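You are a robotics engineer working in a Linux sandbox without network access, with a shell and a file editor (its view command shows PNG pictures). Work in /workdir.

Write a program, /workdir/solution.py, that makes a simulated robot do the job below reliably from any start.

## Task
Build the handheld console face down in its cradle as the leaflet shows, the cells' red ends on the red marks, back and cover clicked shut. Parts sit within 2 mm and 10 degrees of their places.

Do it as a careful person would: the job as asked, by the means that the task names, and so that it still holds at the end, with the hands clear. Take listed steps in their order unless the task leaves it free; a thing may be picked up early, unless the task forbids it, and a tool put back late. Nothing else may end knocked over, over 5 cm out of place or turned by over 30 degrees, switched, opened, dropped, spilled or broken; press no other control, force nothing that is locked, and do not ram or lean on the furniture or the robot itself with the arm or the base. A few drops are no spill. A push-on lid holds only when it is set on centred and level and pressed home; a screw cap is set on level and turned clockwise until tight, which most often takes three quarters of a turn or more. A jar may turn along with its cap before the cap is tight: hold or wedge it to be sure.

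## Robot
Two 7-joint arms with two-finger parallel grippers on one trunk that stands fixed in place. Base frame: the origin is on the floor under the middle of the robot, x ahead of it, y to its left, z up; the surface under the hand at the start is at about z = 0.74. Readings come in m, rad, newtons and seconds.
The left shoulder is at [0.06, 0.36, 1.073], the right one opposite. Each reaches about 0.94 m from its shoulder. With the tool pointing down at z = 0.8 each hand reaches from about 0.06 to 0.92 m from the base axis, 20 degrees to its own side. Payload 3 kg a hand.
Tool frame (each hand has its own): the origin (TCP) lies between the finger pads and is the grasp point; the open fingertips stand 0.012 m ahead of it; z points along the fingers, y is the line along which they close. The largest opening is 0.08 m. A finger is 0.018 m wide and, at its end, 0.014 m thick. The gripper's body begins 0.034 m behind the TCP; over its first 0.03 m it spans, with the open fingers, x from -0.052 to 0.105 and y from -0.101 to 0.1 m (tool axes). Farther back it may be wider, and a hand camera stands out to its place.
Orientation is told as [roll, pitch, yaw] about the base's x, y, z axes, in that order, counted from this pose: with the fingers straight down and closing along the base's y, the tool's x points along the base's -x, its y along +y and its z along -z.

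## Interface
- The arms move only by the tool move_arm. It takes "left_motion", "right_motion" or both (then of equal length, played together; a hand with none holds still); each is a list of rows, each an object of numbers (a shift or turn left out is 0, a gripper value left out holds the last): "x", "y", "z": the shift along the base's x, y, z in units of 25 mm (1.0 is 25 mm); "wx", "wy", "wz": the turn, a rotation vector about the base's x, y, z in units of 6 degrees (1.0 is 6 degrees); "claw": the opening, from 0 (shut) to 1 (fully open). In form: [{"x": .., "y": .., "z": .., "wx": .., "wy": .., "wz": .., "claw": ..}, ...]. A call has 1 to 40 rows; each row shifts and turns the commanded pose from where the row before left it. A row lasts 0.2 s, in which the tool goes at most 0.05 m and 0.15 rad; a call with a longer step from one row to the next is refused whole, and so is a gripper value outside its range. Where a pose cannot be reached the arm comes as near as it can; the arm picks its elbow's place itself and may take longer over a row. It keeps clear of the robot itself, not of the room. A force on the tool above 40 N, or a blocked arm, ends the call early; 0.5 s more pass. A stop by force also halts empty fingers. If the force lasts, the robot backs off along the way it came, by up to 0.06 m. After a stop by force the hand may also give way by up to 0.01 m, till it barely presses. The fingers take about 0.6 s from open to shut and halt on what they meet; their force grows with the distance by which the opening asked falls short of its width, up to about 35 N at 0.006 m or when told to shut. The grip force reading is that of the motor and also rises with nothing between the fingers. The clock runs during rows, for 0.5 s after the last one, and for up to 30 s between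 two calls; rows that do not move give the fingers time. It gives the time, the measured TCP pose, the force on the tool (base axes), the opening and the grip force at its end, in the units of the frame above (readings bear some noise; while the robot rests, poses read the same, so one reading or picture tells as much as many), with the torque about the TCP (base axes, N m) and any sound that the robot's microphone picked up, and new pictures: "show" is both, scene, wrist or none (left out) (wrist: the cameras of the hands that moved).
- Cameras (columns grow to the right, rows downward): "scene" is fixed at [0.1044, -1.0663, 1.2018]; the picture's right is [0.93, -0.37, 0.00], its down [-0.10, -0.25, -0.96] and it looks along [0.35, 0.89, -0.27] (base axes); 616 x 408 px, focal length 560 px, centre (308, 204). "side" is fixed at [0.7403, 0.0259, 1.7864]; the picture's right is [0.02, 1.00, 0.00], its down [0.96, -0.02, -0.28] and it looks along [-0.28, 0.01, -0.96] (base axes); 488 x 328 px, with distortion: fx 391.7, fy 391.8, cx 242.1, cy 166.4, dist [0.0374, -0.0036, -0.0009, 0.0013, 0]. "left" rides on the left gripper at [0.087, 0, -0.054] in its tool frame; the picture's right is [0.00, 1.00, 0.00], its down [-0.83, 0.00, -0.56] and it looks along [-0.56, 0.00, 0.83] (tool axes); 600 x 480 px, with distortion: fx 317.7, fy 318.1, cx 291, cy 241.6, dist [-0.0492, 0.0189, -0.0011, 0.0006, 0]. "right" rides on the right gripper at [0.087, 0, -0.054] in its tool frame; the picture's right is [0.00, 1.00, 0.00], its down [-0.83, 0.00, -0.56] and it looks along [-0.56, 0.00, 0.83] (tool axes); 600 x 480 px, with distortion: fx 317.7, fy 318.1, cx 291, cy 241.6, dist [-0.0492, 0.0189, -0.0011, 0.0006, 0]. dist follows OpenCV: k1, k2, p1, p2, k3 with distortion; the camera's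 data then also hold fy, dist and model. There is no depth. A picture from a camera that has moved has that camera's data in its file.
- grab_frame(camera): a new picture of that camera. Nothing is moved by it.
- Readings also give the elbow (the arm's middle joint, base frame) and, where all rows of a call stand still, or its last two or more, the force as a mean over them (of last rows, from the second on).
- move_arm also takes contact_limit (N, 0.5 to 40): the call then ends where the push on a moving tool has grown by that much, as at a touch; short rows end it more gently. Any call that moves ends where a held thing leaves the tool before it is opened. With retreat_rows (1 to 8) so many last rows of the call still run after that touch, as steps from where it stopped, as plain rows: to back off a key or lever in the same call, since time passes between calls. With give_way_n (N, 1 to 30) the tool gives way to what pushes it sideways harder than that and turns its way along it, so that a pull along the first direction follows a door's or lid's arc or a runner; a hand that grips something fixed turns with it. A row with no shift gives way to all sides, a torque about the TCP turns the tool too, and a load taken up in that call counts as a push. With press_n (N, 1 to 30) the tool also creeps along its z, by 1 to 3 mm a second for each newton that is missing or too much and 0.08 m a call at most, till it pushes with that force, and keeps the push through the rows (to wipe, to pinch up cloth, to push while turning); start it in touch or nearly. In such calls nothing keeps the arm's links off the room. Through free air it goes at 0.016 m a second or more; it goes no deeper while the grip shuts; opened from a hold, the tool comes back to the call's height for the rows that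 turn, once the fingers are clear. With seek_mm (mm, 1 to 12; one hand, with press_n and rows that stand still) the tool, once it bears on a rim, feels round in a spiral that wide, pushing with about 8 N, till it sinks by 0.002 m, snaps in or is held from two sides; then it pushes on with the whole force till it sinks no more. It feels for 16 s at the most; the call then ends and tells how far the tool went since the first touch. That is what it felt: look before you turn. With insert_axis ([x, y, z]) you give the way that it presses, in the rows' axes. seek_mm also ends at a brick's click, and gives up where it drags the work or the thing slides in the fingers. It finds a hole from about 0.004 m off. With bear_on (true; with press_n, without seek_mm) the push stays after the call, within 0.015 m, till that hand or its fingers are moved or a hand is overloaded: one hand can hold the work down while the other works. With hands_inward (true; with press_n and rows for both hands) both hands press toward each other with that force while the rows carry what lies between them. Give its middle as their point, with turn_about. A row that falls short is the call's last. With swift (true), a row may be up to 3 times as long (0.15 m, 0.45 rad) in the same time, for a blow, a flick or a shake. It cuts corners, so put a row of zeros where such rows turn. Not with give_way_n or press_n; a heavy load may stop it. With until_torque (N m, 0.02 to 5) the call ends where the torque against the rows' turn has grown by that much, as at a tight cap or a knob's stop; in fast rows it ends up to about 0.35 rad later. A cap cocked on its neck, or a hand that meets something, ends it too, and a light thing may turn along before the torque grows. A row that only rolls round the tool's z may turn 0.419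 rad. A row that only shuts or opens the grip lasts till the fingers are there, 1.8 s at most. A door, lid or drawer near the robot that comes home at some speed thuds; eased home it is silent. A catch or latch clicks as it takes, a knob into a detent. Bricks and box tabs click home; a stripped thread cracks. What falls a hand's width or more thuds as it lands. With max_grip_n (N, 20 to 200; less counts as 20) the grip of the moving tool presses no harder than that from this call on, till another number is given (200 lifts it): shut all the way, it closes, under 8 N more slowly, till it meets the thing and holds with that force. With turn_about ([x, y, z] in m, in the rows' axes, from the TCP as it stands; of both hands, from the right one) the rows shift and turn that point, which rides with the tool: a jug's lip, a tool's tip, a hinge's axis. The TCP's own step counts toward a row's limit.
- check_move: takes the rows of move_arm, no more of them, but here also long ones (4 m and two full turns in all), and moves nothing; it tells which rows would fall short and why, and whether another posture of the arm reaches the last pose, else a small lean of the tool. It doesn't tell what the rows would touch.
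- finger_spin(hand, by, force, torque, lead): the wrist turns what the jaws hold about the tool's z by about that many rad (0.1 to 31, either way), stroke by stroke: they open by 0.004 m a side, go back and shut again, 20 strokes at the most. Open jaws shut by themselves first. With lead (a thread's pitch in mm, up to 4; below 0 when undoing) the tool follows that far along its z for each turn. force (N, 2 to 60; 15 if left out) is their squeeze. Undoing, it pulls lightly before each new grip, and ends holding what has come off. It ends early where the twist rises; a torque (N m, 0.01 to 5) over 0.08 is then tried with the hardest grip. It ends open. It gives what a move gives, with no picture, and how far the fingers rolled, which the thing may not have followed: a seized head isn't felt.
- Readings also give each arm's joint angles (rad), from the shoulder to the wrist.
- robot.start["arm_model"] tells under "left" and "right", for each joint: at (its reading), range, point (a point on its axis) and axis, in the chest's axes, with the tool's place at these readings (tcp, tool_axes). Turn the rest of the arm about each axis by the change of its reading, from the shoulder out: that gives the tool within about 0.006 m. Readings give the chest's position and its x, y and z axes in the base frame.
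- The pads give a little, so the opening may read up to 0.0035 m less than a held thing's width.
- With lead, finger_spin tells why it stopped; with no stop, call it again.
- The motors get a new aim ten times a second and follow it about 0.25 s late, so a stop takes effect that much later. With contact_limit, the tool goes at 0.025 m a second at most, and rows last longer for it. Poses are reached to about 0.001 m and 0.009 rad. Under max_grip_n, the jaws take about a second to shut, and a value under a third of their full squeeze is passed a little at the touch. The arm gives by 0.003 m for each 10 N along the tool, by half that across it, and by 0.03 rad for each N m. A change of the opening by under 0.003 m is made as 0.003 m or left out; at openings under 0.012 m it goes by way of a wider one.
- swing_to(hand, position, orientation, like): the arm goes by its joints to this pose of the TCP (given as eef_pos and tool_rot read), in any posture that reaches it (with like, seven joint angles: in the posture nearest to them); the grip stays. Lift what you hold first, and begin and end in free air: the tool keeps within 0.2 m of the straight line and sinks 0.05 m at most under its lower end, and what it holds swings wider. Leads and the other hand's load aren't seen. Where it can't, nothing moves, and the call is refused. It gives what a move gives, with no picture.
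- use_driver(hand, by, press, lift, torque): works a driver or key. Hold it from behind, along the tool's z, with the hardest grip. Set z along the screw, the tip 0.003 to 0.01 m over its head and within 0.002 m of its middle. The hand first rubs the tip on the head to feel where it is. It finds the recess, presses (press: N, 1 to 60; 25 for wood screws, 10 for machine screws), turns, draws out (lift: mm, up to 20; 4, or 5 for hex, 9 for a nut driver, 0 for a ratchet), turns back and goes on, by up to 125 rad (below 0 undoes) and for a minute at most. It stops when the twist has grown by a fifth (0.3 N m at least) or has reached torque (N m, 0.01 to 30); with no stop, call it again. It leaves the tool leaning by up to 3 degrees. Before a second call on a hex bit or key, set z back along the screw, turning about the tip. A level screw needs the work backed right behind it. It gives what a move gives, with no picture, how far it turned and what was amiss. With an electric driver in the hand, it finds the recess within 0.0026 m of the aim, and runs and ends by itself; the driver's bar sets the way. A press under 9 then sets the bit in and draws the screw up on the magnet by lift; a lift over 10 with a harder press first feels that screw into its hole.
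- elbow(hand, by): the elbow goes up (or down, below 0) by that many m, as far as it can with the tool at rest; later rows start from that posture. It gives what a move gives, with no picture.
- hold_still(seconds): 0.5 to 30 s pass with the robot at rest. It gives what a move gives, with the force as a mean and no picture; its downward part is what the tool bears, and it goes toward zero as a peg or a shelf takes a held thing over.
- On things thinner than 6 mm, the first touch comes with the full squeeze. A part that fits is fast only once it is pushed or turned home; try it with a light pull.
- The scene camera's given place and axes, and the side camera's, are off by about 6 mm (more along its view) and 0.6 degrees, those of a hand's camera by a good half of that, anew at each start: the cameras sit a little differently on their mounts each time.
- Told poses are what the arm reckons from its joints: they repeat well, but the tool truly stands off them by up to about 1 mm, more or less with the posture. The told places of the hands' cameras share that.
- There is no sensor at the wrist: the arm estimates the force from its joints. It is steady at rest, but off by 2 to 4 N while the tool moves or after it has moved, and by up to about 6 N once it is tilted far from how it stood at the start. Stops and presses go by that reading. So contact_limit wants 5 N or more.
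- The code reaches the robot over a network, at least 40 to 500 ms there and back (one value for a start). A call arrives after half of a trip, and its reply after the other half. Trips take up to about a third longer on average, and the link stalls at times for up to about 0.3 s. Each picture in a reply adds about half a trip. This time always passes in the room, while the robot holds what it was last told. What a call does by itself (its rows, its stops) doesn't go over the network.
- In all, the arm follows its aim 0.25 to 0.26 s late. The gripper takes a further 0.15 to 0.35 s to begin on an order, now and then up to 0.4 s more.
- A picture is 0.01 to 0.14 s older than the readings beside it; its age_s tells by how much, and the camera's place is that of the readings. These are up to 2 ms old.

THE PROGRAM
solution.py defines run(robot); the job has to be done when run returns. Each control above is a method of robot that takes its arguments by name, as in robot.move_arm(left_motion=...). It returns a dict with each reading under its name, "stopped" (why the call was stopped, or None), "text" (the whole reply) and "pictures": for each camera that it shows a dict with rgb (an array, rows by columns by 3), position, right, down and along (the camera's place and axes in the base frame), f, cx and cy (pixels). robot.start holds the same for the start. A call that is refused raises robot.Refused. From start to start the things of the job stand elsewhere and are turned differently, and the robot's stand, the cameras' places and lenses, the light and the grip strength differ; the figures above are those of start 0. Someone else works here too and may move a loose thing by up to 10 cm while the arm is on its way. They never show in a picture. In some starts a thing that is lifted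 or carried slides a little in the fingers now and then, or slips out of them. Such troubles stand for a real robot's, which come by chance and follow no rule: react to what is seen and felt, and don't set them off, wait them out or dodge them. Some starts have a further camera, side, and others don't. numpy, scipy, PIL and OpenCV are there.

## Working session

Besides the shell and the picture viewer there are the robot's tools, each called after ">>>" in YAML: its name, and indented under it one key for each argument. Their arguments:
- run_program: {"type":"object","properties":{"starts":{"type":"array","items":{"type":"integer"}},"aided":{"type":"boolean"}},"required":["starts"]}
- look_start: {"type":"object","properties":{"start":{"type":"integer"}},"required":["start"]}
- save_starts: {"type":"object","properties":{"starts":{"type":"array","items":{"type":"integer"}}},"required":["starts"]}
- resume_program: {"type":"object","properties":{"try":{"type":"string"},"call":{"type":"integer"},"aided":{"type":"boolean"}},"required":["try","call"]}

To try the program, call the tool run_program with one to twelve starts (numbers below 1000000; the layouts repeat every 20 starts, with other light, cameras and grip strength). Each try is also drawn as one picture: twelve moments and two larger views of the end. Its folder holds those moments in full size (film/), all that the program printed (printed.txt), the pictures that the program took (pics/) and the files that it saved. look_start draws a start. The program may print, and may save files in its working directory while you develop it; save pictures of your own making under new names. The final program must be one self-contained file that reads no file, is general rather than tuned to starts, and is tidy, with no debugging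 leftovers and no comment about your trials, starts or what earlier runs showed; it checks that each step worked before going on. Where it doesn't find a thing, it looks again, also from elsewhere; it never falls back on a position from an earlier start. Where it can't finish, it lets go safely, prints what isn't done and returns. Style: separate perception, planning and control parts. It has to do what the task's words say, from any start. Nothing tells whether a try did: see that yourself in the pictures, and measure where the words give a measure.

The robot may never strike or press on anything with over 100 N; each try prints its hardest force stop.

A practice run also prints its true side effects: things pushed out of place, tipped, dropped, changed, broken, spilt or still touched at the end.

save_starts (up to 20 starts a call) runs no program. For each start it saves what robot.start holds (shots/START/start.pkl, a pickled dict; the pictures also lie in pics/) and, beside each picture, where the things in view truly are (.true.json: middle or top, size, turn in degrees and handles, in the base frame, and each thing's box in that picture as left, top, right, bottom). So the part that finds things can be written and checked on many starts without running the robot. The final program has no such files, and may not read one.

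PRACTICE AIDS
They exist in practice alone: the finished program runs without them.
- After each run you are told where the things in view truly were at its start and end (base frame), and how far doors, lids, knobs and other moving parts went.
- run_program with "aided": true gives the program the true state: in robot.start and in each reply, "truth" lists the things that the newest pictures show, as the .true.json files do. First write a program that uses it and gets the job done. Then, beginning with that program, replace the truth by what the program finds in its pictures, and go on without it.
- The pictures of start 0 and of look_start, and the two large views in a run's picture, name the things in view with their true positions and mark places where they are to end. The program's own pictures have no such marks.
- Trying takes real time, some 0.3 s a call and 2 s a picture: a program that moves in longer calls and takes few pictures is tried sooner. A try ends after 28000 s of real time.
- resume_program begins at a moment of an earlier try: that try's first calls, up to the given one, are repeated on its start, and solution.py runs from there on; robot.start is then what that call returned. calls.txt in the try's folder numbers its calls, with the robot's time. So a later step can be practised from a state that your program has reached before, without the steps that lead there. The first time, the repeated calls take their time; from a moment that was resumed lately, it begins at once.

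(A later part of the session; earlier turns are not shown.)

```bash
cd /workdir && cat src/f_plan.py
```

```text
from e_find import *

# ======================================================================
# Planning: reach, room, routes, viewpoints and grasps.
# ======================================================================

SHOULDER = dict(left=np.array([60.0, 360, 1073]), right=np.array([60.0, -360, 1073]))
MIDDLE_SWING = dict(left=-45.0, right=45.0)
NO_LOAD = np.empty((0, 3))


def bearing(side, hand):
    """The yaw at which the wrist would be in the middle of its range."""
    x, y, _ = hand[:3, 3] - SHOULDER[side]
    return np.degrees(np.arctan2(y, x)) + MIDDLE_SWING[side]


def swing(side, hand):
    """How far the wrist is turned from the middle of its range."""
    return wrap(yaw_of(hand @ DOWN) - bearing(side, hand))


def slack(side, hand):
    """The length of arm that is left over with the hand at this pose."""
    wrist = carry(hand, (0, 0, -207)) - SHOULDER[side]
    along = wrist @ hand[:3, 2]
    return 708 - np.hypot(np.linalg.norm(wrist - along * hand[:3, 2]) - 88, along)


def in_reach(side, hand):
    return slack(side, hand) > 0 and abs(swing(side, hand)) < 150


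def poses_between(side, start, end, step=40.0):
    """Poses on the straight way from start to end, turning the way round that the wrist allows."""
    yaws = [bearing(side, pose) + swing(side, pose) for pose in (start, end)]
    leans = [twist_between(np.eye(4), pose @ DOWN @ turn(EZ, -yaw)) for pose, yaw in zip((start, end), yaws)]
    change = leans[1] - leans[0]
    count = int(max(np.linalg.norm(change[:3]) / step,
                    (abs(yaws[1] - yaws[0]) + np.degrees(np.linalg.norm(change[3:]))) / (0.2 * step))) + 1
    return [nudged(np.eye(4), leans[0] + t * change) @ turn(EZ, yaws[0] + t * (yaws[1] - yaws[0])) @ DOWN
            for t in np.arange(1, count + 1) / count]


class Relief:
    """The height of whatever stands highest at each place of a square, with the solids grown by a margin."""

    def __init__(self, solids, middle, half, cell, margin, headroom):
        self.corner, self.cell = np.array(middle[:2]) - half, cell
        self.heights = np.zeros((int(2 * half / cell) + 1,) * 2)
        for solid in solids:
            extent = abs(solid.pose[:2, :3]) @ (solid.half + margin)
            low, high = (np.clip(self.index(solid.pose[:2, 3] + s * extent) + (s > 0), 0, len(self.heights)) for s in SIDES)
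            if (high > low).all():
                places = np.stack(np.mgrid[low[0]:high[0], low[1]:high[1], 0:1], -1)[:, :, 0] * cell + (*self.corner, 0)
                enter, leave = solid.pierce(places, EZ, margin)
                patch = self.heights[low[0]:high[0], low[1]:high[1]]
                np.maximum(patch, np.where(enter < leave, leave - margin + headroom, 0), out=patch)

    def index(self, places):
        return np.rint((places - self.corner) / self.cell).astype(int)

    def room(self, points):
        """By how much the points could sink together before one meets something."""
        i, j = np.clip(self.index(points[:, :2]), 0, len(self.heights) - 1).T
        return (points[:, 2] - self.heights[i, j]).min()


@lru_cache(maxsize=None)
def hand_skin(inner, outer):
    """Points on the fingertips, and on the rest of the hand."""
    return (np.concatenate([s.skin(2) for s in fingertips(inner, outer)]),
            np.concatenate([s.skin(7) for s in shanks(outer)] + [s.skin(14) for s in PALM[:-2]]
                           + [s.skin(40) for s in PALM[-2:]]))


class Site:
    """The things on the bench, coarse all over and fine round one place, for trying the hand in."""

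    def __init__(self, solids, middle=(0, 0), margin=1.0):
        self.solids, self.middle, self.margin = solids, middle, margin
        self.coarse = Relief(solids, (600, 0), 750, 3, 8, 2.5)

    @cached_property
    def fine(self):
        return Relief(self.solids, self.middle, 100, 0.5, self.margin, 0.6)

    def room(self, hand, inner, outer):
        """By how much the hand could sink while its fingers go from one opening to the other."""
        tips, rest = hand_skin(inner, outer)
        return min(self.fine.room(carry(hand, tips)), self.coarse.room(carry(hand, rest)))

    def headroom(self, hand, opening=FULL_OPENING, load=NO_LOAD):
        """By how much the travelling hand, with the points of its load, clears everything."""
        tips, rest = hand_skin(opening, opening)
        return self.coarse.room(carry(hand, np.concatenate([tips[::5], rest, load])))

    def route(self, side, start, end, opening=FULL_OPENING, load=NO_LOAD):
        """Poses that lead from start to end: up as little as need be, across, and down."""
        detours = [[], [hand_pose((min(start[0, 3], end[0, 3]) - 120, (start[1, 3] + end[1, 3]) / 2, 0))]]
        low, high = sorted((start[2, 3], end[2, 3]))
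        for rise, detour in sorted(product(range(0, 300, 10), detours), key=lambda o: o[0] + 60 * len(o[1])):
            heights = [max(pose[2, 3], low + rise) for pose in (start, end)]
            heights[1:1] = [max(heights)] * len(detour)
            stops = [shifted(pose, (z - pose[2, 3]) * EZ) for pose, z in zip([start, *detour, end], heights)]
            way = (pose for a, b in zip(stops, stops[1:]) for pose in [a] + poses_between(side, a, b, 20))
            if all(self.headroom(pose, opening, load) > 6 for pose in way):
                break
        return stops + [end]

    def in_sight(self, target, eye):
        return not any(s.hides(target, eye) for s in self.solids if s.distance(target) > 1)


def looking(target, distance, yaw, pitch):
    """The hand's pose that has the target in the middle of its camera's picture."""
    hand = hand_pose((0, 0, 0), yaw, pitch)
    return shifted(hand, target - carry(hand @ LENS, (0, 0, distance)))


def viewpoints(side, site, hand, target, distance, count, spread=0.0):
    """Hand poses that show the target: first from above, then from sides as unlike as little turning allows."""
    options = [looking(target, distance, yaw, pitch) for yaw in range(0, 360, 20) for pitch in (34, 22, 8, -8)]
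    options = [pose for pose in options if in_reach(side, pose) and site.headroom(pose) > 5
               and site.in_sight(target, carry(pose, LENS[:3, 3]))]
    chosen = []

    def axis(pose):
        return (pose @ LENS)[:3, 2]

    def worth(pose):
        effort = abs(swing(side, pose) - swing(side, (chosen or [hand])[-1]))
        if not chosen:
            return -np.degrees(np.arccos(min(1.0, -axis(pose)[2]))) - 0.08 * effort
        unlike = [np.degrees(np.arccos(min(1.0, axis(pose) @ axis(c)))) + spread * gap_between(pose, c)[1] for c in chosen]
        return min(unlike) - 0.12 * effort

    while len(chosen) < min(count, len(options)):
        chosen.append(max(options, key=worth))
    return chosen


Transfer = namedtuple('Transfer', 'seats side hold grasp opening goal drop')
SEATING_PITCHES = (0, -5, 5, -10, 10, -15, 15, -22, 22, -30, 30)


def released(hold):
    """The opening that lets go of a part."""
    return max(hold.width + 3.6, 13.0)


def grasp_at(hold, angle, pitch, spot, slide=0.0):
    """The hand's pose in the part's axes, at the least bite on a spot of the faces, which slides across the pad."""
    back = np.array([np.sin(np.radians(pitch)), np.cos(np.radians(pitch))]) + 1e-9
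    border = min((hold.half * np.sign(back) - spot) / back)
    return (hold.base @ turn(EZ, angle) @ hand_pose((spot[0], 0, spot[1]), 0, pitch)
            @ frame((slide, 0, hold.bite - border - TIP)))


def strain(side, hand):
    """A cost that grows as the arm nears the end of its reach or its wrist's range."""
    return max(0, 30 - slack(side, hand)) / 30 + max(0, abs(swing(side, hand)) - 120) / 30


class Planner:
    """Plans how a part gets from where it lies into its seat, or to a better place to be taken from."""

    def __init__(self, bench, part, pose, side, boxes, margin):
        self.bench, self.part, self.pose, self.side = bench, part, pose, side
        self.solids = bench.fixed() + boxes
        self.around = Site(self.solids, pose[:3, 3], margin)
        self.with_part = Site(part.shape.placed(pose), pose[:3, 3])
        self.seat = bench.shell @ part.seat

    @cached_property
    def seat_grasps(self):
        """(cost, side, hold, grasp, room) of the grasps with which the part can be let go over its seat."""
        site, found = Site(self.bench.fixed(), self.seat[:3, 3]), []
        for hold in (hold for hold in self.part.holds[:2] if hold.from_above):
            for angle, pitch, slide in product(hold.angles, SEATING_PITCHES, hold.slides):
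                grasp = grasp_at(hold, angle, pitch, (slide, 0))
                sides = [side for side in SHOULDER if in_reach(side, self.seat @ grasp)]
                if sides:
                    room = site.room(self.seat @ grasp, hold.width, released(hold))
                    cost = max(0, -room) + 0.1 * abs(pitch) + 0.03 * abs(slide) - 0.2 * np.clip(room, 0, hold.extra)
                    found += [(cost + strain(side, self.seat @ grasp), side, hold, grasp, room) for side in sides]
        return sorted(found, key=lambda f: f[0])

    def take(self, pose, hold, grasp, spare):
        """The grasp, made deeper by up to the spare length, and the opening to approach with; or None."""
        def room(deeper, opening):
            hand = pose @ grasp @ frame(deeper * EZ)
            skin = carry(inverse(hand) @ pose, self.part.skin)
            if any(tip.distance(skin).min() < 0.4 for tip in fingertips(hold.width + 2, opening)):
                return -np.inf
            return min(self.around.room(hand, hold.width, opening), self.with_part.room(hand, opening, opening))

        for opening in (min(FULL_OPENING, hold.width + 9), released(hold) + 0.4):
            if room(0, opening) >= -hold.graze:
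                deeper = np.clip(min(spare, room(0, opening)), 0, hold.extra)
                return grasp @ frame(deeper * EZ * (room(deeper, opening) > -0.01)), opening
        return None

    def transfers(self, places, leeway):
        """The ways to go on with the part, the best first."""
        upright = tilt_of(self.pose) < 5
        if upright:
            yield from islice(self.seatings(leeway), 6)
        for place in places():
            yield from islice(self.restagings(place), 4)
        if upright:
            yield from islice(self.seatings(15), 12)

    def seatings(self, leeway):
        """Transfers straight into the seat that cost at most the leeway more than the best grasp, the best first."""
        options = []
        for cost, side, hold, grasp, room in self.seat_grasps:
            if cost < self.seat_grasps[0][0] + leeway and len(options) < 1500:
                for way in self.part.ways:
                    hand = self.pose @ way @ grasp
                    if hand[2, 2] < -0.8 and in_reach(side, hand):
                        effort = 0.003 * abs(swing(side, hand) - swing(side, self.seat @ grasp)) + 0.3 * (side != self.side)
                        options.append((cost + effort + strain(side, hand) + 0.03 * tilt_of(hand @ DOWN), side, hold, grasp, room, way))
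        for _, side, hold, grasp, room, way in sorted(options, key=lambda o: o[0]):
            taken = self.take(self.pose @ way, hold, grasp, room)
            if taken:
                yield Transfer(True, side, hold, way @ taken[0], taken[1], self.part.seat @ inverse(way), max(0, -room))

    def restagings(self, place):
        """Transfers that set the part down at the place as nearly upright as can be, the best first."""
        site, options = Site(self.solids, place), []
        puts = (-30, -24, -18, -12, -6, 0, 6, 12, 18, 24, 30, 36, 42, 47)
        ups = np.array([hand_pose((0, 0, 0), 0, put)[2, :3] for put in puts])
        for hold in self.part.holds:
            spots = [k * hold.half * (hold.half == hold.half.max()) for k in (0, -0.6, 0.6, -1, 1)[:5 if hold.half.max() > 8 else 1]]
            for angle, pitch in product(hold.angles, range(-180, 180, 6)):
                axes = hold.base @ hand_pose((0, 0, 0), angle, pitch)
                lean, roll = tilt_of(self.pose @ axes @ DOWN), abs(self.pose[2] @ axes[:, 1])
                if lean < 50 and roll < 0.6:
                    up = ups @ axes[:3, :3].T
                    lie = np.degrees(np.arccos(np.clip((up @ self.part.ways[:, :3, 2].T).max(1), -1, 1)))
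                    costs = (0.1 * lie + 0.3 * (up @ (self.part.middle - self.part.shape.hull).T).max(1)
                             + 0.02 * (lean + np.abs(puts)) + 4 * roll)
                    options += [(costs[k] + 0.06 * abs(slide) + 0.1 * abs(spot).sum(), puts[k], hold, (angle, pitch, spot, slide))
                                for k, spot, slide in product(np.argsort(costs)[:3], spots, (0, -3, 3, -6, 6))]
        for _, put, hold, manner in sorted(options, key=lambda o: o[0]):
            grasp = grasp_at(hold, *manner)
            sides = [side for side in sorted(SHOULDER, key=lambda s: s != self.side) if in_reach(side, self.pose @ grasp)]
            if sides and self.take(self.pose, hold, grasp, 0):
                for side in sorted(sides, key=lambda s: strain(s, self.pose @ grasp)):
                    transfer = self.set_down(site, side, hold, grasp, put, place)
                    if transfer:
                        yield transfer

    def set_down(self, site, side, hold, grasp, pitch, place):
        """The transfer that ends with the hand at this pitch and the part on the place, turned as for its seat; or None."""
        def goal_at(yaw):
            goal = hand_pose((0, 0, 0), yaw, pitch) @ inverse(grasp)
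            points = carry(goal, self.part.skin)
            return shifted(goal, place - np.r_[carry(goal, self.part.middle)[:2], points[:, 2].min() - 0.4])

        def awkwardness(goal):
            turned = min(abs(wrap(yaw_of(goal @ way) - yaw_of(self.seat))) for way in self.part.ways[:4])
            return strain(side, goal @ grasp) + 0.003 * (turned + abs(swing(side, goal @ grasp) - swing(side, self.pose @ grasp)))

        for goal in sorted((g for g in map(goal_at, range(0, 360, 15)) if in_reach(side, g @ grasp)), key=awkwardness):
            room = site.room(goal @ grasp, hold.width, released(hold))
            if room > -1.0 - hold.graze and site.fine.room(carry(goal, self.part.skin)) > -1:
                deeper, opening = self.take(self.pose, hold, grasp, room)
                return Transfer(False, side, hold, deeper, opening, inverse(self.bench.shell) @ goal, max(0, -room))
        return None


def free_places(bench, sides, near):
    """Places on the board that the arms reach well, those with the most room and nearest to a point first."""
    solids = bench.boxes + bench.console_screens() + bench.placed([LEAFLET])
    places = carry(bench.shell, [(x, y, BOARD) for x in range(-150, 80, 10) for y in range(-300, 301, 10)])
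    room = np.min([solid.distance(places + 3 * EZ) for solid in solids], 0)
    far = np.max([np.linalg.norm((places - SHOULDER[side])[:, :2], axis=1) for side in sides], 0)
    way = sum(np.linalg.norm(places - point, axis=1) for point in (bench.shell[:3, 3], near))
    worth = np.minimum(room, 70) - np.maximum(far - 700, 0) - 0.02 * way
    chosen = []
    for place in places[np.argsort(-worth)[:400]]:
        if all(np.linalg.norm(place - other) > 45 for other in chosen):
            chosen.append(place)
    return chosen[:4]
```

```bash
cd /workdir && cat src/g_control.py src/h_scout.py
```

```text
from f_plan import *

# ======================================================================
# Control: the arms.
# ======================================================================


class Setback(Exception):
    """A step did not go as planned."""


def rows_through(start, poses):
    twists = (twist_between(a, b) for a, b in zip([start] + poses, poses))
    return [dict(zip(('x', 'y', 'z', 'wx', 'wy', 'wz'), np.r_[t[:3] / 25, np.degrees(t[3:]) / 6].tolist())) for t in twists]


class Arm:
    """One arm with its gripper and camera. `aim` is where its last order should bring the hand."""

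    def __init__(self, robot, side):
        self.robot, self.side = robot, side
        self.offset, self.mount, self.mat_colour, self.clicks = np.zeros(3), LENS, None, 0
        self.read(robot.start)
        self.aim, self.easy_posture = self.pose, self.joints
        self.random = np.random.default_rng(0)

    def read(self, reply):
        self.reply = reply
        axes = Rotation.from_euler('xyz', reply[self.side + '_tool_rot']).as_matrix()
        self.pose = frame(1000 * np.array(reply[self.side + '_eef_pos']) + self.offset, axes) @ DOWN
        self.opening = 1000 * reply[self.side + '_gripper_width']
        self.force, self.joints = np.array(reply[self.side + '_force']), list(reply[self.side + '_joint angles'])
        self.clicks += any(word in str(reply.get('heard')) for word in ('snap', 'click'))
        heard(self, reply)  #dev

    def correct(self, by):
        """Adds a shift to all readings of the hand's place."""
        self.offset, self.pose, self.aim = self.offset + by, shifted(self.pose, by), shifted(self.aim, by)

    def view(self):
        """A picture from where the hand stands."""
        if self.side not in self.reply['pictures']:
            self.play([{}], look=True)
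        picture = self.reply['pictures'][self.side]
        axes = Rotation.from_matrix(np.array([picture['right'], picture['down'], picture['along']]).T).as_matrix()
        return View(picture, frame(self.pose[:3, 3], axes @ LENS[:3, :3].T), self.opening, self.mount, self.mat_colour)

    def play(self, rows, look=False, **options):
        """Runs the rows, and tells whether they ran to their end."""
        for first in range(0, len(rows), 40):
            show = 'wrist' if look and first + 40 >= len(rows) else 'none'
            self.read(self.robot.move_arm(**{self.side + '_motion': rows[first:first + 40]}, show=show, **options))
            if self.reply['stopped']:
                self.aim = self.pose
                return False
        return True

    def path(self, targets, step):
        poses = [self.aim]
        for target in targets:
            if max(gap_between(poses[-1], target)) > 0.01:
                poses += poses_between(self.side, poses[-1], target, step)
        return poses[1:]

    def can_follow(self, targets):
        """Whether the arm could go through the targets without falling short."""
        step = 60
        while len(self.path(targets, step)) > 40:
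            step *= 1.3
        rows = rows_through(self.aim, self.path(targets, step))
        return 'fall short' not in self.robot.check_move(**{self.side + '_motion': rows})['text']

    def move(self, *targets, step=40.0, opening=None, rest=1, look=False, gain=0.5, **options):
        """Goes through the targets in straight lines, at step mm a row; tells whether it arrived."""
        rows = rows_through(self.aim, self.path(targets, step)) + [{} for _ in range(rest)] or [{}]
        if opening is not None:
            rows[0]['claw'] = min(1.0, opening / FULL_OPENING)
        self.aim = targets[-1]
        if not self.play(rows, look, **options):
            return False
        distance, angle = gap_between(self.aim, self.pose)
        arrived = distance < 4 and angle < 2
        self.aim = nudged(self.aim, (gain if arrived else 1.0) * twist_between(self.aim, self.pose))
        if not arrived: log('   SHORT', self.side, self.pose[:3, 3], tw(targets[-1], self.pose), round(swing(self.side, targets[-1])), self.reply[self.side + '_joint angles'])  #dev
        return arrived

    def is_wound_up(self):
        """Whether the upper arm has rolled so far that it nears its stop."""
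        return abs(self.joints[2]) > 1.6

    def unwind(self, pose):
        """Swings to a pose in free air, in the posture that the arm began in."""
        log('   UNWIND', self.joints)  #dev
        self.read(self.robot.swing_to(hand=self.side, position=((pose[:3, 3] - self.offset) / 1000).tolist(), like=self.easy_posture,
                                      orientation=Rotation.from_matrix((pose @ DOWN)[:3, :3]).as_euler('xyz').tolist()))
        self.aim = self.pose
        log('   to', self.joints, tw(pose, self.pose))  #dev

    def rise(self, by, step=8.0, **options):
        return self.move(shifted(self.aim, by * EZ), step=step, **options)

    def back_off(self, by):
        """Rises after a press, which leaves the arm's order unknown."""
        self.play([{'z': by / 4 / 25}] * 4 + [{}])
        self.aim = self.pose

    def settle(self, target, point, slop):
        """Lands on the target again and again, till a point of the hand is within the slop (across, up) of its place."""
        for count in range(14):
            miss = carry(self.pose, point) - carry(target, point)
            if max(np.hypot(*miss[:2]) / slop[0], abs(miss[2]) / slop[1]) < 1 + max(0, count - 6) / 8:
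                break
            dither = np.r_[0, 0, 0, np.radians(self.random.uniform(-0.25, 0.25, 2)), 0]
            if not self.move(shifted(target, 2 * EZ), nudged(target, dither), gain=max(0.3, 1 / (count + 2))):
                raise Setback('the hand was stopped')
        log('   settle', count, miss, tw(target, self.pose)[3:])  #dev

    def grip(self, opening, look=False, **options):
        return self.play([{'claw': min(1.0, opening / FULL_OPENING)}, {}, {}], look, **options)


class Crew:
    """Both arms at the bench. One works while the other is parked."""

    def __init__(self, robot, table_height):
        self.arms = {side: Arm(robot, side) for side in SHOULDER}
        self.arm = self.arms['left']
        self.bench = Bench(level(640, 0, table_height - TABLE))

    def use(self, side):
        if side != self.arm.side:
            self.park()
            self.arm = self.arms[side]
        return self.arm

    def park(self):
        pose = hand_pose((400, 1.4 * SHOULDER[self.arm.side][1], self.bench.shell[2, 3] + 240))
        self.travel(pose)
        if self.arm.is_wound_up():
            self.arm.unwind(pose)

    def site(self, solids=()):
        return Site(self.bench.fixed() + self.bench.boxes + list(solids))

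    def route(self, start, end, opening=FULL_OPENING, load=NO_LOAD, solids=()):
        """The way between two poses; a long one stays above anything that may have been put on the board."""
        far = np.linalg.norm((start - end)[:2, 3]) > 80 or gap_between(start, end)[1] > 15
        site = self.site(list(solids) + self.bench.placed([box(1500, 1500, (TABLE, 16))]) * bool(far))
        return site.route(self.arm.side, start, end, opening, load)

    def travel(self, pose, solids=(), look=False):
        self.arm.move(*self.route(self.arm.aim, pose, solids=solids), opening=FULL_OPENING, look=look)
        if self.arm.reply['stopped']:
            raise Setback('the hand met something on its way')

    def go(self, pose, solids=(), look=False):
        """Takes the empty hand to a pose, or as near as it comes; the solids are further things in its way."""
        if self.arm.is_wound_up():
            self.park()
        self.travel(pose, solids, look)

    def view_from(self, pose, solids=()):
        self.go(pose, solids, look=True)
        return self.arm.view()

    def viewpoints(self, target, distance, count, spread=0.0):
        """Poses that show the target, for the working arm if it has good ones, or else for the other."""
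        site = self.site()
        options = {side: viewpoints(side, site, arm.aim, target, distance, count, spread) for side, arm in self.arms.items()}

        def worth(side):
            poses = options[side]
            return len(poses) and len(poses) - 3 * (poses[0] @ LENS)[2, 2] + 0.3 * (side == self.arm.side)

        return options[self.use(max(options, key=worth)).side]
from g_control import *

# ======================================================================
# Control: looking round the bench.
# ======================================================================


def apart(a, b):
    return np.linalg.norm((a - b)[:2])


class Scout:
    """Takes the cameras where they are needed, and keeps the bench's picture up to date."""

    def __init__(self, crew):
        self.crew, self.bench = crew, crew.bench
        self.overview, self.emptied = [], []

    def get_bearings(self):
        """Finds the front shell and gauges both cameras on it."""
        height = self.bench.shell[2, 3]
        for side, x, y in (('right', 620, 0), ('left', 620, 120), ('right', 620, -160), ('left', 520, 0)):
            self.crew.use(side)
            likeness, shell = spot_shell(self.crew.view_from(looking(np.array([x, y, height]), 400, 0, 12)), height)
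            if likeness > 0.5:
                self.bench.shell = shell
                self.bench.shell = self.gauge('right')
                error = (self.gauge('left') - self.bench.shell)[:3, 3]
                log('left off by', error)  #dev
                self.crew.arm.correct(-error)
                return
        raise Setback('the front shell was not found')

    def gauge(self, side):
        """Measures how an arm's camera is mounted, and gives the shell's pose as that arm reckons it."""
        arm = self.crew.use(side)
        for distance in (175, 195, 160):
            poses = viewpoints(side, self.crew.site(), arm.aim, carry(self.bench.shell, 5 * EZ), distance, 6, 0.4)
            views = [self.crew.view_from(pose) for pose in poses]
            shell, arm.mount, support = shell_and_mount(views, self.bench.shell, LENS)
            if support > 0.3:
                arm.mat_colour = mat_colour(views[0], shell)
                error = self.feel_board(self.clear_place([side])) - BOARD - shell[2, 3]
                log(side, 'shell', shell[:3, 3], round(yaw_of(shell), 2), 'support %.2f' % support, 'touch-vision %.2f' % error, tw(LENS, arm.mount))  #dev
                shell, arm.mount = calibrate(views, FRONT_SHELL, shifted(shell, error * EZ), shifted(arm.mount, -error * EZ),
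                                             (3, 3, 2, 2), 0.01)
                log('   then', shell[:3, 3], tw(LENS, arm.mount))  #dev
                return shell
        raise Setback('the front shell could not be measured')

    def feel_board(self, place):
        """The height of the board at a place, felt with shut fingertips."""
        arm = self.crew.arm
        hand = hand_pose(place + TIP * EZ)
        hand = hand @ turn(EZ, swing(arm.side, hand) / 2)
        self.crew.go(shifted(hand, 12 * EZ))
        arm.move(shifted(hand, 4 * EZ), step=4, opening=0, rest=3)
        free = arm.force[2]
        for depth in (3, 5, 7):
            arm.move(shifted(hand, -depth * EZ), step=0.7, rest=2, gain=0)
            height, pressed = arm.pose[2, 3] - TIP, arm.force[2] > free + 4
            log('   touch', depth, round(height, 2), round(free, 1), arm.force)  #dev
            if pressed:
                break
        arm.move(shifted(hand, 15 * EZ), step=8)
        if not pressed:
            raise Setback('the board was not felt')
        return height

    def look_down(self, place, distance, screens=()):
        poses = self.crew.viewpoints(place, distance, 1)
        if not poses:
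            raise Setback('a place cannot be seen')
        view = self.crew.view_from(poses[0])
        self.bench.note(view, screens)
        return view

    def is_clear(self, place, room, screens=()):
        self.look_down(place, 190, screens)
        return all(solid.distance(place + 3 * EZ) > room for solid in self.bench.boxes)

    def clear_place(self, sides):
        """A place on the board with nothing round it."""
        side = self.crew.arm.side
        for room in (40, 40, 35, 30, 25, 25):
            place = free_places(self.bench, sides, self.bench.shell[:3, 3])[0]
            if self.is_clear(place, room):
                self.crew.use(side)
                return place
        raise Setback('the board has no free place')

    def survey(self):
        """Looks over the whole bench from above."""
        self.overview, self.emptied = [], []
        for side in sorted(SHOULDER, key=lambda s: s != self.crew.arm.side):
            arm = self.crew.use(side)
            for x, y in ((-130, 100), (60, 100), (60, 300), (-130, 300)):
                target = carry(self.bench.shell, (x, y * np.sign(SHOULDER[side][1]), BOARD))
                for pose in viewpoints(side, self.crew.site(), arm.aim, target, 290, 1):
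                    self.overview.append(self.crew.view_from(pose))
                    self.bench.note(self.overview[-1])
        keep('survey', views=self.overview)  #dev

    def leads(self, part):
        """The places where the last survey showed something like the part, the likeliest first."""
        places = []
        for spot in sorted(sum((self.bench.spots(view, part) for view in self.overview), []), key=lambda s: s.doubt):
            if spot.doubt < 1.5 and all(apart(spot.middle, place) > 20 for place in places + self.emptied):
                places.append(spot.middle)
        return places[:4]

    def find(self, part, likely_place, expected):
        """The part's pose, or None. It is sought at its likely place first, then ever more closely all over the bench."""
        for count, least in ((3, 0.45), (5, 0.4), (6, 0.28)):
            mistaken = []
            for place in [likely_place] * (likely_place is not None) + self.leads(part):
                sighting = self.examine(part, place, expected if place is likely_place else None, count, mistaken)
                if sighting and sighting.support + 0.1 * sighting.worth > least:
                    return self.bench.rested(part, sighting.pose)
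            self.survey()
        return None

    def examine(self, part, place, expected, count, mistaken):
        """The best sighting, from so many sides, of what looks most like the part near a place; or None."""
        radius, screens = part.shape.radius, self.bench.screens_for(part, place)
        for _ in range(3):
            top = self.look_down(place, 160 + radius)
            spots = [spot for spot in self.bench.spots(top, part, screens)
                     if spot.doubt < 1.3 and all(apart(spot.middle, other) > 12 for other in mistaken)]
            if not spots:
                log('  nothing at', place - self.bench.shell[:3, 3]); keep('nothing', part=part.name, views=[top])  #dev
                return None
            spot = min(spots, key=lambda s: s.doubt + apart(s.middle, place) / 200)
            step, place = apart(spot.middle, place), spot.middle
            if step < 25:
                break
        mistaken.append(place)
        views, outlines, arm = [top], [spot.outline], self.crew.arm
        for pose in viewpoints(arm.side, self.crew.site(), arm.aim, place, 110 + radius, count)[1:]:
            view = self.crew.view_from(pose)
            near = [spot for spot in self.bench.spots(view, part, screens) if apart(spot.middle, place) < 12 + radius / 2]
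            if near:
                views.append(view)
                outlines.append(min(near, key=lambda s: apart(s.middle, place)).outline)
        if len(views) < 2:
            log('  lost from sight at', place - self.bench.shell[:3, 3])  #dev
            return None
        sighting = locate(views, outlines, part, place, self.bench.blockers(place, radius), expected)[0]
        self.bench.note(top, part.shape.placed(sighting.pose))
        log('  seen', arm.side, carry(inverse(self.bench.shell), sighting.pose[:3, 3]).round(1), 'tilt %.0f doubt %.2f sup %.2f worth %.2f n%d' % (tilt_of(sighting.pose), spot.doubt, sighting.support, sighting.worth, len(views)), off_truth(part, sighting.pose)); keep('seen', part=part.name, views=views, pose=sighting.pose, outlines=outlines, place=place, expected=expected)  #dev
        return sighting

    def close_pair(self, hand, solids=()):
        """Two pictures taken with the hand turned as at this pose, the second from just over it."""
        site, side = self.crew.site(solids), self.crew.arm.side

        def lifted(pose):
            return shifted(pose, max(0, 4 - site.headroom(pose)) * EZ)

        near = lifted(hand)
        options = [lifted(near @ frame(step)) for step in ((-55, 0, -15), (-30, 0, -40), (0, 0, -60), (20, 0, -30))]
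        far = next((pose for pose in options if in_reach(side, pose) and gap_between(pose, near)[0] < 90), near)
        return [self.crew.view_from(far, solids), self.crew.view_from(near, solids)]

    def seat_sighting(self, part):
        """The pose, told from its seat, at which the part shows best there, and its support."""
        seat = self.bench.shell @ part.seat
        poses = self.crew.viewpoints(carry(seat, part.size[2] * EZ), 115 + part.shape.radius, 3)
        views = [self.crew.view_from(pose, part.shape.placed(shifted(seat, 8 * EZ))) for pose in poses]
        shell = self.bench.shell_in(views, part.shape.placed(seat))[0]
        seat, blockers = shell @ part.seat, self.bench.at(shell).blockers(seat[:3, 3], part.shape.radius)
        pose, support = pose_near(views, part, seat, blockers)
        keep('check', part=part.name, views=views, pose=pose, shell=shell)  #dev
        return inverse(seat) @ pose, support
```

```bash
cd /workdir && cat src/i_job.py src/dev_kit.py exp/j1.py
```

```text
from h_scout import *

# ======================================================================
# Control: the job.
# ======================================================================

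TABLE_HEIGHT = 740.0
GRIP_FORCE, TOUCH_FORCE, HARDEST_PRESS = 20, 7, 30


class Fitter:
    """Gets one part into its seat. `place` and `expected` tell where and how it should be lying."""

    def __init__(self, scout, part):
        self.scout, self.crew, self.bench, self.part = scout, scout.crew, scout.bench, part
        self.place = self.expected = None
        self.moves = self.bumps = 0
        self.clicked = False

    def install(self):
        """Finds the part and seats it, by way of a better place if need be; tells whether it ended in its seat."""
        for _ in range(20):
            try:
                pose = self.scout.find(self.part, self.place, self.expected)
                if pose is None:
                    return False
                self.expect(pose)
                if self.is_near_seat(inverse(self.bench.shell @ self.part.seat) @ pose, self.part.lodges):
                    if self.finish():
                        return True
                transfer = self.plan(pose)
                self.carry_out(pose, transfer)
                if transfer.seats and self.finish():
                    return True
            except Setback as setback:
                log('  SETBACK', setback)  #dev
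                self.crew.arm.rise(20)
        return False

    def expect(self, pose):
        self.place, self.expected = carry(pose, self.part.middle), pose

    def plan(self, pose):
        """The best transfer that the arm can follow."""
        bench, leeway = self.bench, 1.5 + 2 * max(0, self.moves - 1)
        for boxes, margin in ((bench.boxes, 2.5 + self.bumps), (bench.boxes, 1.0), ([], 1.0)):
            planner = Planner(bench, self.part, pose, self.crew.arm.side, boxes, margin)
            for transfer in islice(planner.transfers(lambda: free_places(bench, SHOULDER, self.place), leeway), 12):
                arm = self.crew.use(transfer.side)
                take, put = pose @ transfer.grasp, bench.shell @ transfer.goal @ transfer.grasp
                over = [shifted(hand, 40 * EZ) for hand in (take, put)]
                if arm.can_follow([over[0], take, *over, shifted(put, transfer.drop * EZ)]):
                    log('  plan', 'SEAT' if transfer.seats else 'restage', arm.side, 'w', transfer.hold.width, 'open', transfer.opening, 'lean %.0f>%.0f' % (tilt_of(take @ DOWN), tilt_of(put @ DOWN)), 'yaw %.0f>%.0f' % (yaw_of(take @ DOWN), yaw_of(put @ DOWN)), 'drop %.1f' % transfer.drop, 'tcp', transfer.grasp[:3, 3].round(1), 'noboxes' * (boxes is not self.bench.boxes), 'tight' * (margin < 2))  #dev
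                    return transfer
                log('  cannot follow', arm.side)  #dev
        raise Setback('no grasp was found')

    def carry_out(self, pose, transfer):
        part, shell = self.part, self.bench.shell
        if transfer.seats:
            views = self.scout.close_pair(shifted(shell @ transfer.goal @ transfer.grasp, transfer.drop * EZ), part.shape.placed(pose))
            shell, support = self.bench.shell_in(views, part.shape.placed(pose))
            log('   shell', tw(self.bench.shell, shell), '%.2f' % support); keep('shell', part=part.name, views=views, shell=shell)  #dev
        elif not self.scout.is_clear(carry(shell @ transfer.goal, part.middle), part.shape.radius + 5, part.shape.placed(pose)):
            raise Setback('the place is taken')
        self.crew.use(transfer.side)
        pose, held = self.pick(pose, transfer)
        self.moves += 1
        try:
            self.put(shell @ transfer.goal, transfer, held)
        except Setback:
            if self.is_holding(transfer.hold):
                self.put_back(pose, transfer.hold, held)
            raise

    def is_holding(self, hold):
        arm = self.crew.arm
        return -4.5 < arm.opening - hold.width < 1.5 and 'left the tool' not in (arm.reply['stopped'] or '')

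    def carry_along(self, route, held, step):
        arm = self.crew.arm
        if not arm.move(*route, step=step, look=True):
            self.expect(arm.pose @ held)
            self.place[2], self.expected = self.bench.ground(self.place) + self.part.middle[2], None
            raise Setback('the part was lost')

    def pick(self, pose, transfer):
        """Takes the part and lifts it; gives the pose in which it lay and its pose in the hand."""
        arm, part, hold = self.crew.arm, self.part, transfer.hold
        views = self.scout.close_pair(pose @ transfer.grasp, part.shape.placed(pose))
        before = pose  #dev
        pose, support = fit(views, part.shape, pose, stiffness((1.5, 1.5, 0.03, 0.03, 0.03, 1)), (5, 4, 3, 2, 2, 2),
                            self.bench.blockers(self.place, part.shape.radius))
        log('   refined', tw(before, pose), '%.2f' % support); keep('pair', part=part.name, views=views, pose=pose, before=before)  #dev
        if support < 0.22:
            raise Setback('the part is not where it was')
        hand = pose @ transfer.grasp
        arm.move(shifted(hand, (arm.aim[2, 3] - hand[2, 3]) * EZ), opening=transfer.opening, rest=4)
        if not arm.move(hand, step=2, contact_limit=TOUCH_FORCE):
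            self.bumps += 1
            raise Setback('the fingers met something on their way down')
        arm.settle(hand, np.zeros(3), (0.9, 0.35))
        held = shifted(inverse(transfer.grasp), carry(inverse(arm.pose), hand[:3, 3]) * (1, 0, 1))
        arm.grip(hold.closing, max_grip_n=GRIP_FORCE)
        log('   gripped %.1f of %.1f' % (arm.opening, hold.width), arm.reply[arm.side + '_gripper_force']); keep('gripped', part=part.name, views=[arm.view()], pose=arm.view().hand @ held)  #dev
        if not self.is_holding(hold):
            arm.grip(transfer.opening)
            raise Setback('the fingers did not close on the part')
        self.scout.emptied.append(self.place)
        self.carry_along([shifted(arm.aim, 18 * EZ)], held, 6)
        view = arm.view()
        seen, support = as_gripped(view, part, hold, held)
        log('   lifted', tw(held, seen), '%.2f' % support, '%.1f' % arm.opening); keep('lifted', part=part.name, views=[view], pose=view.hand @ seen, held=held)  #dev
        return pose, seen

    def put(self, goal, transfer, held):
        """Brings the held part to its goal and lets go of it."""
        arm, part, hold = self.crew.arm, self.part, transfer.hold
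        site, hand = Site(self.bench.fixed(), goal[:3, 3]), goal @ inverse(held)
        drop = max(transfer.seats * part.lodges, -site.room(hand, hold.width, released(hold)), 0)
        entry = max(drop, 0.3 - site.fine.room(carry(goal, part.skin)))
        self.carry_along(self.crew.route(arm.aim, shifted(hand, (entry + 5) * EZ), arm.opening, carry(held, part.skin[::3])), held, 25)
        view = arm.view()
        seen, support = as_carried(view, part, hold, held)
        log('   hover', tw(held, seen), '%.2f' % support, '%.1f' % arm.opening, 'entry %.1f drop %.1f' % (entry, drop)); keep('hover', part=part.name, views=[view], pose=view.hand @ seen, held=held)  #dev
        if transfer.seats and slid(part, held, seen):
            raise Setback('the part has slid in the fingers')
        self.expect(goal)
        if transfer.seats:
            arm.settle(shifted(hand, entry * EZ), held[:3, 3], (0.25, 0.4))
        if entry > drop + 0.5 or not transfer.seats:
            arm.move(shifted(hand, drop * EZ), step=1.5, contact_limit=TOUCH_FORCE)
        log('   down', tw(hand, arm.pose), arm.force); keep('down', part=part.name, views=[arm.view()], pose=arm.view().hand @ held)  #dev
        if transfer.seats and arm.pose[2, 3] > hand[2, 3] + drop + 2:
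            raise Setback('the part did not go in')
        self.let_go(hold)

    def put_back(self, pose, hold, held):
        """Sets the held part down where it lay, or on the board if that was in the console."""
        arm, part = self.crew.arm, self.part
        if self.bench.on_console(pose[:3, 3]):
            place = free_places(self.bench, [arm.side], self.place)[0]
            pose = shifted(pose, place - np.r_[carry(pose, part.middle)[:2], carry(pose, part.skin)[:, 2].min()])
        hand = pose @ inverse(held)
        self.carry_along(self.crew.route(arm.aim, shifted(hand, 14 * EZ), arm.opening, carry(held, part.skin[::3])), held, 25)
        arm.move(hand, step=1.5, contact_limit=TOUCH_FORCE)
        self.expect(pose)
        self.let_go(hold)

    def let_go(self, hold):
        self.crew.arm.grip(released(hold))
        self.crew.arm.rise(20)

    def is_near_seat(self, error, lodging):
        """Whether a pose, told from the seat, is that of a part in its seat or lodged over it by up to that height."""
        x, y, z = carry(error, self.part.middle) - self.part.middle
        return np.hypot(x, y) < 2 and -1.5 < z < lodging + 1.3 and self.part.angle_between(np.eye(4), error) < 9

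    def finish(self):
        """Checks that the part is in its seat, having pushed it home if it is one that clicks."""
        for lodging in (self.part.lodges, 0)[:1 + bool(self.part.lodges)]:
            if self.part.lodges and not lodging:
                self.press()
            error, support = self.scout.seat_sighting(self.part)
            log('  CHECK', (carry(error, self.part.middle) - self.part.middle).round(2), tw(np.eye(4), error)[3:].round(1), '%.2f' % support, off_truth(self.part, self.bench.shell @ self.part.seat))  #dev
            if support < 0.3 or not self.is_near_seat(error, lodging):
                log('  NOT SEATED')  #dev
                return False
        return self.clicked or not self.part.lodges

    def press(self):
        """Pushes on the part with shut fingertips, ever harder till it clicks."""
        arm, part = self.crew.arm, self.part
        top = carry(self.bench.shell @ part.seat, (part.crown + part.lodges + TIP) * EZ)
        hands = [hand_pose(top, yaw_of(self.bench.shell) + yaw) for yaw in (0, 180)]
        hand = min(hands, key=lambda pose: abs(swing(arm.side, pose)))
        self.crew.go(shifted(hand, 15 * EZ))
        arm.move(shifted(hand, 6 * EZ), step=3, opening=0, rest=4)
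        clicks = arm.clicks
        arm.move(shifted(hand, -2 * EZ), step=1.5, contact_limit=TOUCH_FORCE)
        for force in (12, 24, HARDEST_PRESS):
            if arm.clicks == clicks:
                arm.play([{}] * 10, press_n=force)
                log('   pressed', force, tw(hand, arm.pose)[:3], arm.force)  #dev
        arm.back_off(25)
        self.clicked |= arm.clicks > clicks
from i_job import *
import pickle
np.set_printoptions(precision=2,suppress=True,linewidth=170)
def tw(a,b): return (twist_between(a,b)*[1,1,1,57.3,57.3,57.3]).round(2)
def said(r): return [l for l in r['text'].split('\n') if not any(l.startswith(p) for p in('left','right','chest','t:'))]
def rep(arm,tag,origin=np.zeros(3)):
    print(tag,'t',arm.reply['t'],(arm.pose[:3,3]-origin).round(2),'F',arm.force.round(1),'w %.2f'%arm.opening,arm.reply[arm.side+'_gripper_force'],arm.reply['stopped'] or '',said(arm.reply) or '')
def truth(robot,name): return [t for t in robot.start['truth'] if t['name']==name]
def draw(view,items,P=None,half=None,size=400,gamma=0.65,blockers=()):
    if P is None: k=size/600; M=np.array([[k,0,0],[0,k,0.]]); sh=(size,int(size*.8))
    else:
        P=np.array(P,float); uv=view.project(P); d=(P-view.eye)@view.pose[:3,2]; k=size/(2*half*view.focal[0]/d); M=np.array([[k,0,size/2-k*uv[0]],[0,k,size/2-k*uv[1]]]); sh=(size,size)
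    im=cv2.warpAffine(view.rgb[:,:,::-1].copy(),M,sh,flags=cv2.INTER_CUBIC); im=np.clip(255*(im/230.)**gamma,0,255).astype(np.uint8)
    for shape,pose in items:
        p,t=view.edges_of(shape,pose,blockers); q=view.project(carry(pose,p))@M[:,:2].T+M[:,2]
        for u in q: cv2.circle(im,tuple(int(round(a*8)) for a in u),5,(255,0,255),-1,cv2.LINE_AA,3)
    return im
def label(im,text):
    cv2.putText(im,str(text),(3,14),0,0.45,(255,255,255),3); cv2.putText(im,str(text),(3,14),0,0.45,(0,0,200),1); return im
def grid(ims,cols,name):
    h=max(i.shape[0] for i in ims); w=max(i.shape[1] for i in ims)
    M=np.zeros(((len(ims)+cols-1)//cols*h,cols*w,3),np.uint8)
    for k,i in enumerate(ims): M[k//cols*h:k//cols*h+i.shape[0],k%cols*w:k%cols*w+i.shape[1]]=i
    cv2.imwrite(name if '.' in name else '/workdir/view/'+name+'.png',M)
def pack(v): return dict(rgb=v.rgb,hand=v.hand,opening=v.opening,f=v.focal[0],fy=v.focal[1],cx=v.centre[0],cy=v.centre[1],dist=v.distortion)
def unpack(d,mount=LENS,mat=None): return View(d,d['hand'],d['opening'],mount,mat)

TINT=dict(mat=(200,170,140),table=(90,130,0),grey=(128,128,128),teal=(255,255,0),blue=(255,0,0),purple=(200,0,160),red=(0,0,255),yellow=(0,220,240),tan=(110,160,200),orange=(0,120,255),green=(0,255,0),black=(0,0,0),white=(255,255,255))
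def tinted(v):
    import copy; w=copy.copy(v); w.rgb=np.array([TINT[c][::-1] for c in COLOURS],np.uint8)[v.labels]; return w


DEV=dict(log=[],keep=[],calls=0,truth=[],t=0,start=None)
def log(*a):
    s='%6.1f '%DEV['t']+' '.join(str(x.round(2) if isinstance(x,np.ndarray) else x) for x in a); DEV['log'].append(s)
    open('log.txt','a').write(s+'\n')
def heard(arm,reply):
    DEV['t']=reply['t']; DEV['arm']=arm
    if 'truth' in reply: DEV['truth']=reply['truth']
    extra=[l for l in said(reply) if l.strip() and not l.startswith(('truth','pictures'))] if 'text' in reply and reply is not arm.robot.start else []
    open('joints.txt','a').write('%.1f %s %s %s\n'%(reply['t'],arm.side,' '.join(map(str,arm.joints)),' '.join('%.0f'%x for x in (*arm.pose[:3,3],swing(arm.side,arm.pose),tilt_of(arm.pose@DOWN)))))
    if extra: log('     >>',' | '.join(extra)[:260])
def keep(tag,views=(),**k):
    DEV['keep'].append(dict(k,tag=tag,t=DEV['t'],views=[dict(pack(v),rgb=cv2.imencode('.png',v.rgb)[1],mount=inverse(v.hand)@v.pose,mat=v.mat_colour) for v in views],truth=DEV['truth'],bench=DEV.get('bench') and (DEV['bench'].shell,[p.name for p in DEV['bench'].seated],[(b.pose,b.half) for b in DEV['bench'].boxes])))
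TRUE_NAME=dict(blue='round key',red='round key',cross='cross key',left='shoulder key',right='shoulder key',start='start key strip',loudspeaker='loudspeaker',screen='screen module',teal='rubber pad',purple='rubber pad',circuit='circuit board',back='back shell',near='penlight cell',far='penlight cell',cover='cell cover')
def off_truth(part,pose):
    c=carry(pose,part.middle); T=[t for t in DEV['truth'] if t['name']==TRUE_NAME[part.name.split()[0]]]
    if not T: return ''
    t=min(T,key=lambda t:np.linalg.norm(1000*np.array(t['centre'])-c))
    return 'TRUE %s tilt %s'%((1000*np.array(t['centre'])-c).round(1),t.get('tilt'))
def dump(): pickle.dump(DEV['keep'],open('keep.pkl','wb'))
def save_state(sc,k):
    pickle.dump(dict(k=k,t=DEV['t'],arms={s:(a.mount,a.offset,a.mat_colour) for s,a in sc.crew.arms.items()},side=sc.crew.arm.side,shell=sc.bench.shell,boxes=[(x.pose,x.half) for x in sc.bench.boxes],
        emptied=sc.emptied,overview=[dict(pack(v),rgb=cv2.imencode('.png',v.rgb)[1],mount=inverse(v.hand)@v.pose,mat=v.mat_colour) for v in sc.overview]),open('state%d.pkl'%k,'wb'))
def load_state(sc,f,parts):
    D=pickle.load(open(f,'rb'))
    for s,(m,o,c) in D['arms'].items(): a=sc.crew.arms[s]; a.mount,a.mat_colour=m,c; a.correct(o)
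    sc.crew.arm=sc.crew.arms[D['side']]; sc.bench.shell=D['shell']; sc.bench.boxes=[Solid(p,h) for p,h in D['boxes']]; sc.bench.seated=parts[:D['k']]; sc.emptied=D['emptied']
    sc.overview=[unpack(dict(v,rgb=cv2.imdecode(v['rgb'],1)),v['mount'],v['mat']) for v in D['overview']]
def run(robot):
    import traceback
    crew=Crew(robot,TABLE_HEIGHT); sc=Scout(crew); bench=DEV['bench']=crew.bench; parts=kit()
    try:
        if RESUME: load_state(sc,RESUME,parts)
        else:
            sc.get_bearings()
            keep('leaflet',views=[crew.view_from(looking(carry(bench.shell,(260,0,210)),270,0,-12))])
            sc.survey()
        for k in range(len(bench.seated),UPTO):
            log(parts[k].name.upper()); save_state(sc,k)
            if not Fitter(sc,parts[k]).install(): log('GAVE UP'); break
            bench.seated.append(parts[k])
        crew.use('left' if crew.arm.side=='right' else 'right')
    except Exception: log(traceback.format_exc())
    dump(); print(len(bench.seated),'parts, t',DEV['t'],'setbacks',sum('SETBACK' in l for l in DEV['log']))
```

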